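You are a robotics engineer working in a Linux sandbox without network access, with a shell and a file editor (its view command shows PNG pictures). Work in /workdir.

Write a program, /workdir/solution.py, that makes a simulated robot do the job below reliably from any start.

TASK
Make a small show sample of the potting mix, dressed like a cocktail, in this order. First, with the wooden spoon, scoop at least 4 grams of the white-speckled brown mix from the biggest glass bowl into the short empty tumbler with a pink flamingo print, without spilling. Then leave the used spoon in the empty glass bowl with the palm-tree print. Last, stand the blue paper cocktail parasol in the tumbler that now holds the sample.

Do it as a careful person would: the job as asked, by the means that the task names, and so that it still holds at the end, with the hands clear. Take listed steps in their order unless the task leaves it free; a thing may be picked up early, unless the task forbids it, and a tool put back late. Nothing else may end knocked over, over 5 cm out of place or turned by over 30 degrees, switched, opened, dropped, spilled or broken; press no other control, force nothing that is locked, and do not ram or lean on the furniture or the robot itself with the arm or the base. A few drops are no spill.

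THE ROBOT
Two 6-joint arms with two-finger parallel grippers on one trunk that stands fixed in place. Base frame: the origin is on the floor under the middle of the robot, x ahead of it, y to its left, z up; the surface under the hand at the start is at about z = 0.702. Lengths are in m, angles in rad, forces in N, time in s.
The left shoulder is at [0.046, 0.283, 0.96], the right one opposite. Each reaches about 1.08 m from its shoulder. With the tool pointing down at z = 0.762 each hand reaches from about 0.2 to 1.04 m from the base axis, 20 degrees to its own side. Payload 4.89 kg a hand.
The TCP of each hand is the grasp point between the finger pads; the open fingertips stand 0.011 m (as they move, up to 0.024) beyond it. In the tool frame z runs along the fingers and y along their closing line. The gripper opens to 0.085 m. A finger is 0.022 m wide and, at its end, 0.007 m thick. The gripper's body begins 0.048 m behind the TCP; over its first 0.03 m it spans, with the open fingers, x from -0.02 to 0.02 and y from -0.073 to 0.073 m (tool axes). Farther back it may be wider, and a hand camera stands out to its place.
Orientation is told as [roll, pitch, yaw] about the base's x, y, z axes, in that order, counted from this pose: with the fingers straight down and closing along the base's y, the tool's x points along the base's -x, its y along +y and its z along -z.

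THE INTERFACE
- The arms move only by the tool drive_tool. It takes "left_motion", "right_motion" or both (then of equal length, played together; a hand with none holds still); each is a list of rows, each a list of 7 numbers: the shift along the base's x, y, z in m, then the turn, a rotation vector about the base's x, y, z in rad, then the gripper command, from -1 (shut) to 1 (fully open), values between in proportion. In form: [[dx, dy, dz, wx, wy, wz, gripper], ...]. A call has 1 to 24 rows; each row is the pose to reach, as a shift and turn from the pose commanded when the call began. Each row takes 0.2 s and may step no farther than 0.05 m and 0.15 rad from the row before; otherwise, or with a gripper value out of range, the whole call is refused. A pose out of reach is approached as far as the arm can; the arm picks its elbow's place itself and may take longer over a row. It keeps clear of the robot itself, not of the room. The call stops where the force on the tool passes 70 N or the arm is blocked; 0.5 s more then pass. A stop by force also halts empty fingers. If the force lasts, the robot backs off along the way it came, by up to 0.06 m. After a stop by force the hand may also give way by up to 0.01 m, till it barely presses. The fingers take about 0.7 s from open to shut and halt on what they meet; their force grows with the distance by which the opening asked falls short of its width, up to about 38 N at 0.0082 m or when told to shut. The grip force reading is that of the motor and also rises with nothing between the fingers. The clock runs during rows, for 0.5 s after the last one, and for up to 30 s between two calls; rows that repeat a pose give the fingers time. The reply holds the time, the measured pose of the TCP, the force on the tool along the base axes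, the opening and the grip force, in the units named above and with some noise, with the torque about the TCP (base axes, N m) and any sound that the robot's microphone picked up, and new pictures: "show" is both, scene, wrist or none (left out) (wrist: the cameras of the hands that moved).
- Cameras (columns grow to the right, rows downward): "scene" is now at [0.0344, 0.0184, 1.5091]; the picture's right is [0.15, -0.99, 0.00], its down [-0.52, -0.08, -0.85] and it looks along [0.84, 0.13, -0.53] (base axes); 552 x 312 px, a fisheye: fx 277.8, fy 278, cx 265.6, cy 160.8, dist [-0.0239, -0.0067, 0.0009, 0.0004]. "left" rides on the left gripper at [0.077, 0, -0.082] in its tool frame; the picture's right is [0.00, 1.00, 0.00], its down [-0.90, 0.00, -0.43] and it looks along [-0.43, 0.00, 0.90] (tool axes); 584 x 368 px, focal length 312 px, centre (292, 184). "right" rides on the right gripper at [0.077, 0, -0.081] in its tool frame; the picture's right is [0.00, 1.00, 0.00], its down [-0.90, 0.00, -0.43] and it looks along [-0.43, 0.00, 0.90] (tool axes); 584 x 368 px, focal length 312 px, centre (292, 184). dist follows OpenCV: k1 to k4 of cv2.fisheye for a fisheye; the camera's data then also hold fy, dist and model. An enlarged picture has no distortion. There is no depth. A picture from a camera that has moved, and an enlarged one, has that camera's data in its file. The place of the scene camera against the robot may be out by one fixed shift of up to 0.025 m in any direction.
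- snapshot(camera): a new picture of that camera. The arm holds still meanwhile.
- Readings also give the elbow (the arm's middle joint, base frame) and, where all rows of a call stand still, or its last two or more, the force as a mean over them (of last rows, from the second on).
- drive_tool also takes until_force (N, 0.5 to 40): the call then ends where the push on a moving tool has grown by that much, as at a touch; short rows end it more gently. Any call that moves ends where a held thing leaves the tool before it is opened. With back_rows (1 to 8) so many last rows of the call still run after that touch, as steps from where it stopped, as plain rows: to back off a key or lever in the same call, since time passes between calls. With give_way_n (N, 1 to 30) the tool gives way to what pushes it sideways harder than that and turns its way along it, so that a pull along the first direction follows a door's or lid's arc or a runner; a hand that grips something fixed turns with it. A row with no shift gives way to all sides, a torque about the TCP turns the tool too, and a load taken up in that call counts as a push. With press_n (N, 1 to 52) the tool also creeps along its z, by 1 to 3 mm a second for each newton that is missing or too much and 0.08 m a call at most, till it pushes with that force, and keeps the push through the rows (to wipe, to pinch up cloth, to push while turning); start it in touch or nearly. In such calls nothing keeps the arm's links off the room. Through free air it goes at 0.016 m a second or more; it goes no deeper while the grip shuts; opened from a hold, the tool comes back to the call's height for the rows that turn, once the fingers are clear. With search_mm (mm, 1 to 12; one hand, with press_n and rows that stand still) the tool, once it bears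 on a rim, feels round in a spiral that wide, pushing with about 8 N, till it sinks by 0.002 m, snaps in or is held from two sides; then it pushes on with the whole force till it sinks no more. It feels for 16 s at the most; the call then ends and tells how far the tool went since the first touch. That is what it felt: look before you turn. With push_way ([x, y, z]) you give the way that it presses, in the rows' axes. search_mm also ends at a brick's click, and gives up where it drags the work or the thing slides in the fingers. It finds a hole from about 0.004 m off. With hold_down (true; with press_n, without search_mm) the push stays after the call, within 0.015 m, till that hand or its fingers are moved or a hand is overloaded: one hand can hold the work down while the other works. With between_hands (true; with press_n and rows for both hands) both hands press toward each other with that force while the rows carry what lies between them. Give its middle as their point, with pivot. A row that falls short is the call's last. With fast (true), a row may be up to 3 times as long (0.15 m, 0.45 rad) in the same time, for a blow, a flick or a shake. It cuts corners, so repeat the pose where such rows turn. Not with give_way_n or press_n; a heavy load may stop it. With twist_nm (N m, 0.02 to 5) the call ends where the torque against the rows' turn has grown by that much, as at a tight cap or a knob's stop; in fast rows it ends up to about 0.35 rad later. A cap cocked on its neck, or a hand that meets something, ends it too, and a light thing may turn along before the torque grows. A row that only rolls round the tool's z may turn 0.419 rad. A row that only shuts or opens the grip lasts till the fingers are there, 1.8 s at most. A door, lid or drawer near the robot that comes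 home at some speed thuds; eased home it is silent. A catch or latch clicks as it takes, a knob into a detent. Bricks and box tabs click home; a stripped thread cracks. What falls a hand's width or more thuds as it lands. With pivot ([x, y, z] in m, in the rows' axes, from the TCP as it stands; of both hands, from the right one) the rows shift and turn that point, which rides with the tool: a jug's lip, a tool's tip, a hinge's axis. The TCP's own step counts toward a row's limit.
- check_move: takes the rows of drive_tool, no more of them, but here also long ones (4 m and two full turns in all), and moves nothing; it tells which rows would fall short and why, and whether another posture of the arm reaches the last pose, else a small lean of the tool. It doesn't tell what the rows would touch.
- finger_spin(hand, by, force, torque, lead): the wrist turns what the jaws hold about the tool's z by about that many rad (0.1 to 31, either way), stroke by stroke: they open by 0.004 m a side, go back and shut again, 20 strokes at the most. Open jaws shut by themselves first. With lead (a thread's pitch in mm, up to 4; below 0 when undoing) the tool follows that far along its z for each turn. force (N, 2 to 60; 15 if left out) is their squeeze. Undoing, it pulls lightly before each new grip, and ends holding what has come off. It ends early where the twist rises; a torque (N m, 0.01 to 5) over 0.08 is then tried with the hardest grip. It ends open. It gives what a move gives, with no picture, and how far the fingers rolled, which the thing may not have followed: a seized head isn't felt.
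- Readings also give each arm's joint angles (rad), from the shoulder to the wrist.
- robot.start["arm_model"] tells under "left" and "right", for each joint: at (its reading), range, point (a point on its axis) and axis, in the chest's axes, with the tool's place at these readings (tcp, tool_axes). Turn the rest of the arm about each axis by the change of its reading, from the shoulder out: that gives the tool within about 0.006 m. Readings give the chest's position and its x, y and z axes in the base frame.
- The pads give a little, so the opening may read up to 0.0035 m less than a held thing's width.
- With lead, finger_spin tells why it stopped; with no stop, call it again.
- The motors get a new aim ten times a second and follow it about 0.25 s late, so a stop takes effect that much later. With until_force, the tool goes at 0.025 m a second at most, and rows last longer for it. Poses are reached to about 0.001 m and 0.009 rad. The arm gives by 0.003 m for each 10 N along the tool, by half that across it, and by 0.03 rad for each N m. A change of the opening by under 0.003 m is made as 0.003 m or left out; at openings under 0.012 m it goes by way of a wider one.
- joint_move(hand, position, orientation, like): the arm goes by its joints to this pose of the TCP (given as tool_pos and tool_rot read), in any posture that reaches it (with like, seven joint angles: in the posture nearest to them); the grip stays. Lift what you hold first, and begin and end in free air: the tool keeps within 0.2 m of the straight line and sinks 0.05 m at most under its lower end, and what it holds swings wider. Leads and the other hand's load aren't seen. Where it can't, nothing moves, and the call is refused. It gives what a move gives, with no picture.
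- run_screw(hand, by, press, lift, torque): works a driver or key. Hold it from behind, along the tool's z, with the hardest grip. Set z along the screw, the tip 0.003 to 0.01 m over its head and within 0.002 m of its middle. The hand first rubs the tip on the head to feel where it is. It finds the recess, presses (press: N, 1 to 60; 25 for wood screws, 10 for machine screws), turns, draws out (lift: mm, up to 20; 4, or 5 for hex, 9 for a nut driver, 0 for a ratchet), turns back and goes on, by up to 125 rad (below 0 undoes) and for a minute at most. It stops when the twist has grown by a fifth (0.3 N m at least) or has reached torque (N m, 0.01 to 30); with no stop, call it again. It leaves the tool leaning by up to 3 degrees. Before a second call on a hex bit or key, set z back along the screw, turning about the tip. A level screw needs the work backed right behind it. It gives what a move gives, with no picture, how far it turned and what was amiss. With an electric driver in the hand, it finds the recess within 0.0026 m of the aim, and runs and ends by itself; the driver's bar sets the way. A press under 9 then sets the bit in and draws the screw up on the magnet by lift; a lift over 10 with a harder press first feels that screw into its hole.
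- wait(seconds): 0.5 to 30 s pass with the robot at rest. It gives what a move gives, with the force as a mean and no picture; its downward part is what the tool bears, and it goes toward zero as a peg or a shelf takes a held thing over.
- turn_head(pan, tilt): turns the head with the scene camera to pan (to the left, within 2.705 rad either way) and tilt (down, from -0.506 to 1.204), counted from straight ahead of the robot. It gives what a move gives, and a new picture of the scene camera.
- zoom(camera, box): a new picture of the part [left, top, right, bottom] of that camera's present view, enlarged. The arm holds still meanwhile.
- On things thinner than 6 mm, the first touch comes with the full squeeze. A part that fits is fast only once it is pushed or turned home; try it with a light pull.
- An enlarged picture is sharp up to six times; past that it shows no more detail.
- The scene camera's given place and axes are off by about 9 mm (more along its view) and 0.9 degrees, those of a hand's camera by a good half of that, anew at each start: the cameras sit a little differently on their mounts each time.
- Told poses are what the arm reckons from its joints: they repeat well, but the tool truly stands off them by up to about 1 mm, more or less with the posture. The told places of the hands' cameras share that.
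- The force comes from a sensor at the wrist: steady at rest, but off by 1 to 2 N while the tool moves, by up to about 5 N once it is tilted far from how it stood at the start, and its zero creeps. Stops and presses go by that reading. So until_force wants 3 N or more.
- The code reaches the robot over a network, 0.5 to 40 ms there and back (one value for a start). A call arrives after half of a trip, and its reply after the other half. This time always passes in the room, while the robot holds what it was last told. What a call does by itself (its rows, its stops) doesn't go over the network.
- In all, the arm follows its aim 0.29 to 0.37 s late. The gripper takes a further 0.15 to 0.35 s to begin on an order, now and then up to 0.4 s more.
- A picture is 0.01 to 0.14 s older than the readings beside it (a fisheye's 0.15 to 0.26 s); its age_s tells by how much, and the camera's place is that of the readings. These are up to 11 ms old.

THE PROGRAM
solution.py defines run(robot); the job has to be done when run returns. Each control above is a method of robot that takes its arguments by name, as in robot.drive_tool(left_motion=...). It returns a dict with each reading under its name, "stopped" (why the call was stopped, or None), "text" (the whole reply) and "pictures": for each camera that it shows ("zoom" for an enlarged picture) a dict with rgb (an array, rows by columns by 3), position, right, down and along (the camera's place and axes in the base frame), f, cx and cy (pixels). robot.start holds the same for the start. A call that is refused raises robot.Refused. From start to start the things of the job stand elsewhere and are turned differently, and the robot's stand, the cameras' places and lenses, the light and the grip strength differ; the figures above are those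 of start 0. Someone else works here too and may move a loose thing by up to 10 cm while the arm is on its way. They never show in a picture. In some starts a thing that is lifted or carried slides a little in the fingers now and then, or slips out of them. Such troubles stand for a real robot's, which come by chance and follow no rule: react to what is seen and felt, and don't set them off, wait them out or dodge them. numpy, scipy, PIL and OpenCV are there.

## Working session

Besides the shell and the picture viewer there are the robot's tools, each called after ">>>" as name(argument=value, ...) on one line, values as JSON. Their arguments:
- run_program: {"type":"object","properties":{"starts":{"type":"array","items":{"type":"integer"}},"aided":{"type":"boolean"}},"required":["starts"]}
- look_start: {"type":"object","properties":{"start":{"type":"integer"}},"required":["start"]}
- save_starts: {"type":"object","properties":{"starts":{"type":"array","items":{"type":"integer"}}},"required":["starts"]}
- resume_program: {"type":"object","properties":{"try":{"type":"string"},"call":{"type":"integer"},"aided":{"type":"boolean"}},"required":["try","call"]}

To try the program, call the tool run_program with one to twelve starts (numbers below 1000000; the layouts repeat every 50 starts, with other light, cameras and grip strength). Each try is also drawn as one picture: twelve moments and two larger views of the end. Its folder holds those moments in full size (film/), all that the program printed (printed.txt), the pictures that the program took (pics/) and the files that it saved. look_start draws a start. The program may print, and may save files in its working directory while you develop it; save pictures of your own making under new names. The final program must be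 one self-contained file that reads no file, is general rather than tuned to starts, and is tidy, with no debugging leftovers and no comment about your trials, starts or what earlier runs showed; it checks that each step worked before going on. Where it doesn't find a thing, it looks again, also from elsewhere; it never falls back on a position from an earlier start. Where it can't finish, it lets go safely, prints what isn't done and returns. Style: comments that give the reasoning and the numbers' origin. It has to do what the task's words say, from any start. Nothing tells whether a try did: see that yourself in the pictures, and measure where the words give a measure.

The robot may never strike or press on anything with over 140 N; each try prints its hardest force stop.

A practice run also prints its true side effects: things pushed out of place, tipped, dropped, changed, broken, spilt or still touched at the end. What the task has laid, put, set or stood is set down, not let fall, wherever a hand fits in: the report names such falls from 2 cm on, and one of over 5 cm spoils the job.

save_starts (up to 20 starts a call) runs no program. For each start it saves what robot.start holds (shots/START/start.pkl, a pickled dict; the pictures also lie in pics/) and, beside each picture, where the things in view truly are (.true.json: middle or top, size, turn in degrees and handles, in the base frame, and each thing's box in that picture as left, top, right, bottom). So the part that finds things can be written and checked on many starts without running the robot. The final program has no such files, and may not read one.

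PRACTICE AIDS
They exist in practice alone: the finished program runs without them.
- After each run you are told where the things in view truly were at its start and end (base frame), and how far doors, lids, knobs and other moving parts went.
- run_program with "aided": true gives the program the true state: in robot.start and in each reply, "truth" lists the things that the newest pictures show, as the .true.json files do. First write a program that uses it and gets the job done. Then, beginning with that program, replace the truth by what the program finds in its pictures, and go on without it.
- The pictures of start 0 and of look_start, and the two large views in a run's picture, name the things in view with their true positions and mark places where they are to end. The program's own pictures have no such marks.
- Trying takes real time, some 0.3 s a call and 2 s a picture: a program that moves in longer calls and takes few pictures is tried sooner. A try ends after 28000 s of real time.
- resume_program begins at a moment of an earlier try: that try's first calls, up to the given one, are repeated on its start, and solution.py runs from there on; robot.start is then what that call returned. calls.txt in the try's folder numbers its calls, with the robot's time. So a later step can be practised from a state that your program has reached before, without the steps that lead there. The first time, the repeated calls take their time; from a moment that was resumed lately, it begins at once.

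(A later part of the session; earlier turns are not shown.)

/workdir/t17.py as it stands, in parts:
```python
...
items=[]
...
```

View /workdir/runs/120_start132427/film.png

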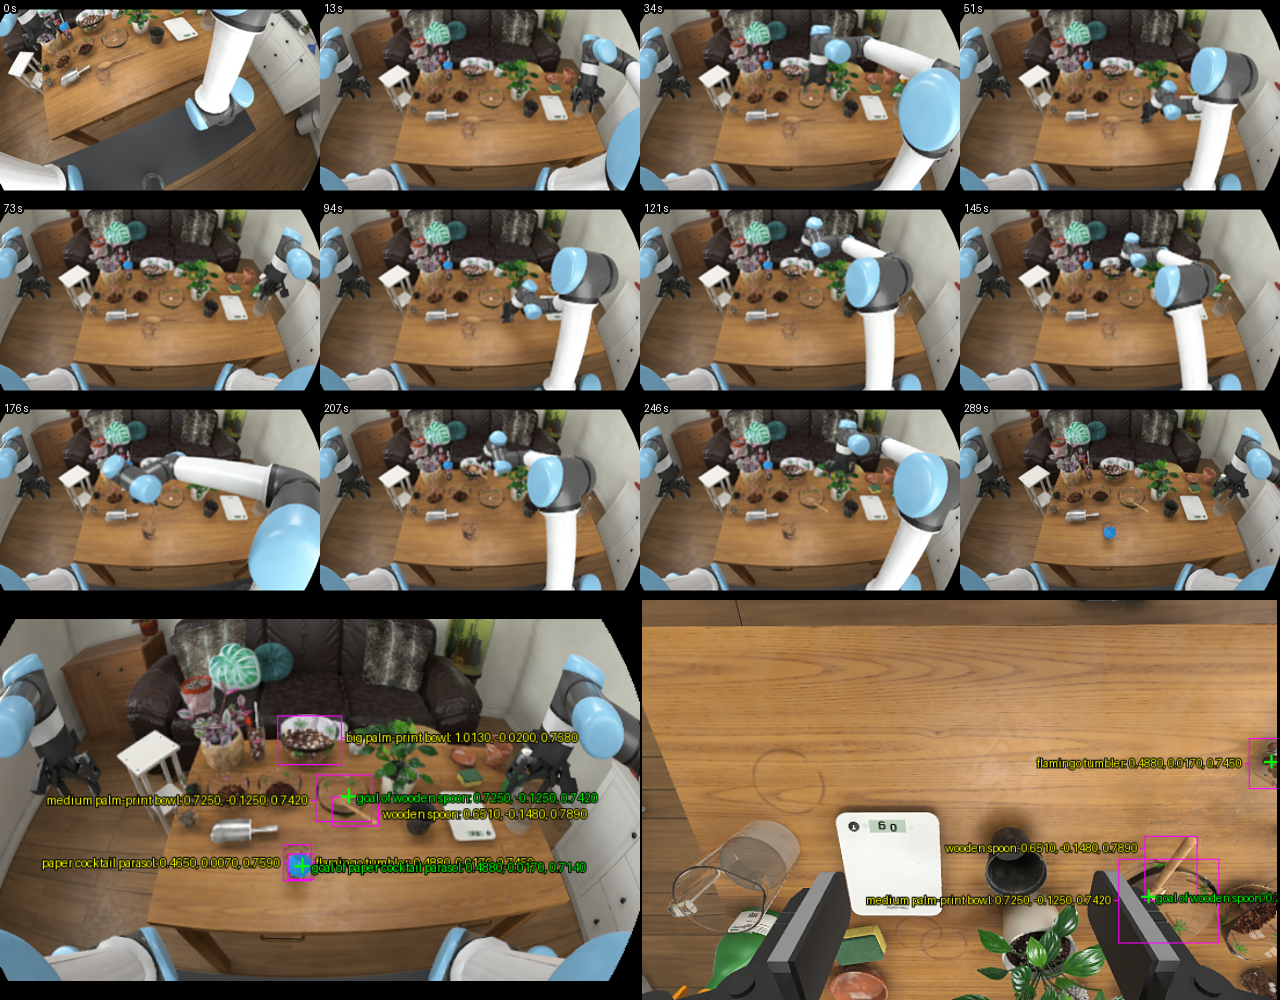

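```bash
cd /workdir && grep -n -i 'scale' ex*.py exp_*.py p?.py | head -20; cat mk.sh; ls src; python3 - <<'E'
import json,glob
for f in sorted(glob.glob('shots/*/pics/*scene*.true.json'))[:60]:
    d=json.load(open(f))
    for t in d['things']:
        if 'scale' in t['name']: print(f.split('/')[1], {k:v for k,v in t.items() if k!='box'})
E
```

```text
ex5.py:41:    b.go('right',[0.45,-0.62,1.0],rpy2R([0,0,0.3])); b.snap('right','scale')
ex6.py:3:    b.go('right',[0.55,-0.42,1.05],rpy2R([0,0.2,0])); b.snap('right','scale'); b.zoom('right',[40,110,240,330],'scalez')
exp_gain.py:3:# ---- practice only: every camera's pictures scaled to a given level
exp_gain.py:3:# ---- practice only: every camera's pictures scaled to a given level
#!/bin/sh
# ./mk.sh  -> dev build ; ./mk.sh final -> final build
if [ "$1" = final ]; then cat src/[a-y]_*.py > solution.py; else cat src/*_*.py > solution.py; fi
python3 -c "import ast;ast.parse(open('solution.py').read())" && wc -l solution.py
a_head.py
b_view.py
c_things.py
d_robot.py
e_job.py
z_dev.py
0 {'name': 'kitchen scale', 'centre': [0.635, -0.625, 0.711], 'size': [0.17, 0.22, 0.018], 'yaw': -90.0, 'tilt': 0, 'foot_top_z': [0.702, 0.72]}
1 {'name': 'kitchen scale', 'centre': [0.635, -0.575, 0.711], 'size': [0.17, 0.22, 0.018], 'yaw': -90.0, 'tilt': 0, 'foot_top_z': [0.702, 0.72]}
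11 {'name': 'kitchen scale', 'centre': [0.585, -0.575, 0.711], 'size': [0.17, 0.22, 0.018], 'yaw': -90.0, 'tilt': 0, 'foot_top_z': [0.702, 0.72]}
14 {'name': 'kitchen scale', 'centre': [0.635, -0.625, 0.711], 'size': [0.17, 0.22, 0.018], 'yaw': -90.0, 'tilt': 0, 'foot_top_z': [0.702, 0.72]}
14 {'name': 'kitchen scale tare button', 'centre': [0.549, -0.68, 0.721], 'handles': [[0.549, -0.68, 0.723]], 'moves': 'slides', 'axis': [0.0, 0.0, -1.0], 'now': -0.0, 'shut_open': [0.0, 0.002]}
15 {'name': 'kitchen scale', 'centre': [0.635, -0.625, 0.711], 'size': [0.17, 0.22, 0.018], 'yaw': -90.0, 'tilt': 0, 'foot_top_z': [0.702, 0.72]}
4 {'name': 'kitchen scale', 'centre': [0.685, -0.575, 0.711], 'size': [0.17, 0.22, 0.018], 'yaw': -90.0, 'tilt': 0, 'foot_top_z': [0.702, 0.72]}
4 {'name': 'kitchen scale tare button', 'centre': [0.599, -0.63, 0.721], 'handles': [[0.599, -0.63, 0.723]], 'moves': 'slides', 'axis': [0.0, 0.0, -1.0], 'now': -0.0, 'shut_open': [0.0, 0.002]}
5 {'name': 'kitchen scale', 'centre': [0.635, -0.575, 0.711], 'size': [0.17, 0.22, 0.018], 'yaw': -90.0, 'tilt': 0, 'foot_top_z': [0.702, 0.72]}
7 {'name': 'kitchen scale', 'centre': [0.685, -0.625, 0.711], 'size': [0.17, 0.22, 0.018], 'yaw': -90.0, 'tilt': 0, 'foot_top_z': [0.702, 0.72]}
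7 {'name': 'kitchen scale tare button', 'centre': [0.599, -0.68, 0.721], 'handles': [[0.599, -0.68, 0.723]], 'moves': 'slides', 'axis': [0.0, 0.0, -1.0], 'now': -0.0, 'shut_open': [0.0, 0.002]}
9 {'name': 'kitchen scale', 'centre': [0.635, -0.525, 0.711], 'size': [0.17, 0.22, 0.018], 'yaw': -90.0, 'tilt': 0, 'foot_top_z': [0.702, 0.72]}
```

```bash
cd /workdir && cat ex5.py; echo ------; cat ex6.py; echo -----; cat ex7.py | head -40; ls -d runs/* | head -30 | tr '\n' ' '; find runs -name '*scale*' | head -20
```

```text
L=0.222; A=D(28); PAD=0.0235
def tool(tip,h,th,roll=0):
    S=Rz(h)@Ry(th)@Rx(roll); R=S@Ry(-A)@R0
    return np.array(tip)-S[:,0]*L-R[:,2]*PAD,R
def spath(b,W,n,**kw):
    W=np.array(W,float); t=np.linspace(0,1,len(W))
    while True:
        u=np.arange(0,n+1)/n; u=(1-np.cos(np.pi*u))/2
        P=[tool(q[:3],*D(q[3:])) for q in PchipInterpolator(t,W)(u)]
        if all(np.linalg.norm(a[0]-c[0])<0.048 and Rot.from_matrix(a[1]@c[1].T).magnitude()<0.14 for a,c in zip(P,P[1:])): break
        n+=2
    return b.play('right',P[1:],**kw)
def near(tr,name,p): return np.array(min(truth(tr,name),key=lambda t:np.linalg.norm(np.array(t['centre'][:2])-p))['centre'])
def pr(b,tag,*names):
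    print(tag,b.last['time_s'],[(t['name'][:9],t['centre'],t['yaw'],t['tilt']) for n in names for t in truth(b.truth,n)])
def run(robot):
    b=Bot(robot); b.g['right']=-1.
    def inhand(tag):
        t=truth(b.truth,'wooden spoon')
        if t:
            p,R=b.pose('right'); S=R@R0@Ry(A); print(' INHAND',tag,b.last['time_s'],np.round(S.T@(np.array(t[0]['centre'])-p-R[:,2]*PAD)*1000,1),t[0]['tilt'],b.last['right_opening'])
    B=np.array([0.9,-0.056,0])
    hd=np.degrees(np.arctan2(B[1]+0.42,B[0]-0.06))-5; u=np.array([np.cos(D(hd)),np.sin(D(hd)),0])
    w=lambda r,z,th,ro=0:[*(B+u*r+[0,0,z]),hd,th,ro]
    b.go('right',*tool(B-u*0.15+[0,0,0.89],D(hd),0))
    R=rpy2R([0,-0.15,-0.9]); b.go('left',B+[0,0,0.82]-R@(CAM_P+CAM_A*0.33),R); b.rep('left')
    b.go('right',*tool(B-u*0.04+[0,0,0.80],D(hd),D(38)))
    spath(b,[w(-0.04,0.80,38),w(-0.04,0.775,38),w(0,0.746,35),w(0.03,0.743,28),w(0.052,0.752,22),w(0.062,0.772,17),w(0.055,0.80,9),w(0.04,0.822,0)],48)
    box=[232,134,372,234]
    b.zoom('left',box,'s0'); inhand('loaded')
    for i,ro in enumerate([15,20,25,30]):
        spath(b,[w(0.04,0.822,0),w(0.04,0.822,0,ro),w(0.04,0.822,0,ro),w(0.04,0.822,0,-ro),w(0.04,0.822,0,-ro),w(0.04,0.822,0)],24)
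        b.zoom('left',box,'s%d'%(i+1)); inhand('shed')
    b.go('left',[0.45,0.42,1.1],R0)
    sc=lambda z,th,dx=0:[0.65+dx,-0.59,z,-20,th,0]
    spath(b,[w(0.04,0.822,0),w(0,0.86,0),[0.6,-0.2,0.9,0,0,0]],24)
    spath(b,[[0.6,-0.2,0.9,0,0,0],[0.6,-0.4,0.95,-10,0,0],sc(0.92,0)],24)
    spath(b,[sc(0.92,0),sc(0.75,5),sc(0.728,25),sc(0.728,45,-0.01),sc(0.728,60,-0.03)],48)
    spath(b,[sc(0.728,60,-0.03),sc(0.9,30,-0.03)],12)
    robot.turn_head(pan=-0.8,tilt=0.75)
    b.go('right',[0.45,-0.62,1.0],rpy2R([0,0,0.3])); b.snap('right','scale')
E=0
------
def run(robot):
    b=Bot(robot); b.g['right']=-1.
    b.go('right',[0.55,-0.42,1.05],rpy2R([0,0.2,0])); b.snap('right','scale'); b.zoom('right',[40,110,240,330],'scalez')
-----
def run(robot):
    b=Bot(robot); b.g['left']=-1.; prev=[None]
    def log(tag,r):
        t=truth(r['truth'],'paper cocktail parasol'); p,R=b.pose('left')
        v=np.round(R.T@(np.array(t[0]['centre'])-p)*1000) if t else None
        print(tag,r['time_s'],v,t and t[0]['tilt'],r['left_opening'],r['left_finger_force'])
        return r['left_opening']>0.001
    b.snap('left','a')
    p,R=b.cmd['left']; log('start',b.go('left',p))
    for k in range(3): log('lift',b.go('left',p-R[:,2]*0.04*(k+1),step=0.01))
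    for k in range(5):
        if not log('wait',robot.wait(seconds=4)): return
    p=b.cmd['left'][0]
    for k in range(8):
        if not log('move',b.go('left',p-[0.2*((k+1)%2),0,0])): return
runs/002_start1 runs/003_start0 runs/004_start0 runs/005_start3 runs/006_start3 runs/007_start0 runs/008_start1 runs/009_start1 runs/010_start1 runs/011_start1 runs/012_start2 runs/012_start6 runs/012_start7 runs/012_start8 runs/013_start8 runs/014_start10 runs/014_start3 runs/014_start4 runs/014_start5 runs/014_start8 runs/014_start9 runs/015_start4 runs/016_start1 runs/016_start5 runs/016_start7 runs/016_start8 runs/016_start9 runs/017_start3 runs/018_start2 runs/019_start111 runs/011_start1/scalez.pkl
runs/011_start1/scalez.png
runs/011_start1/scale.png
runs/011_start1/scale.pkl
runs/010_start1/scale.png
runs/010_start1/scale.pkl
```

```bash
cd /workdir && python3 - <<'E'
import cv2,numpy as np
a=cv2.imread('runs/011_start1/scale.png'); b=cv2.imread('runs/011_start1/scalez.png')
H=700
r=lambda im: cv2.resize(im,(int(im.shape[1]*H/im.shape[0]),H),interpolation=cv2.INTER_CUBIC)
cv2.imwrite('view/a.png',np.hstack([r(a),r(b)]))
E
```

```text
(no output)
```

View /workdir/view/a.png

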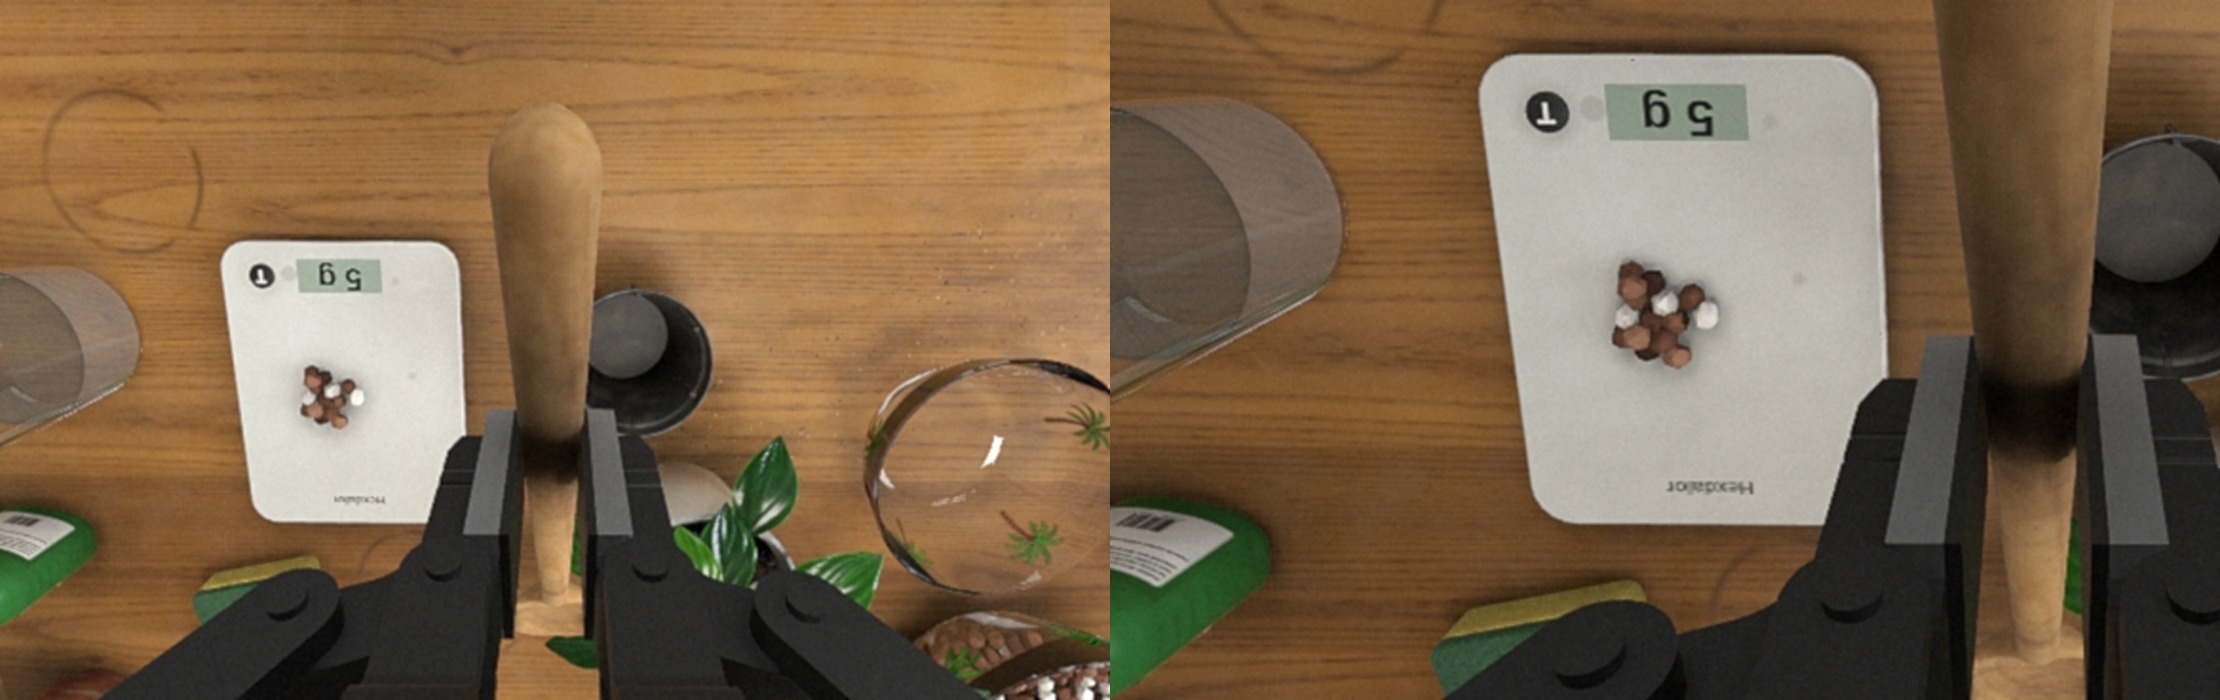

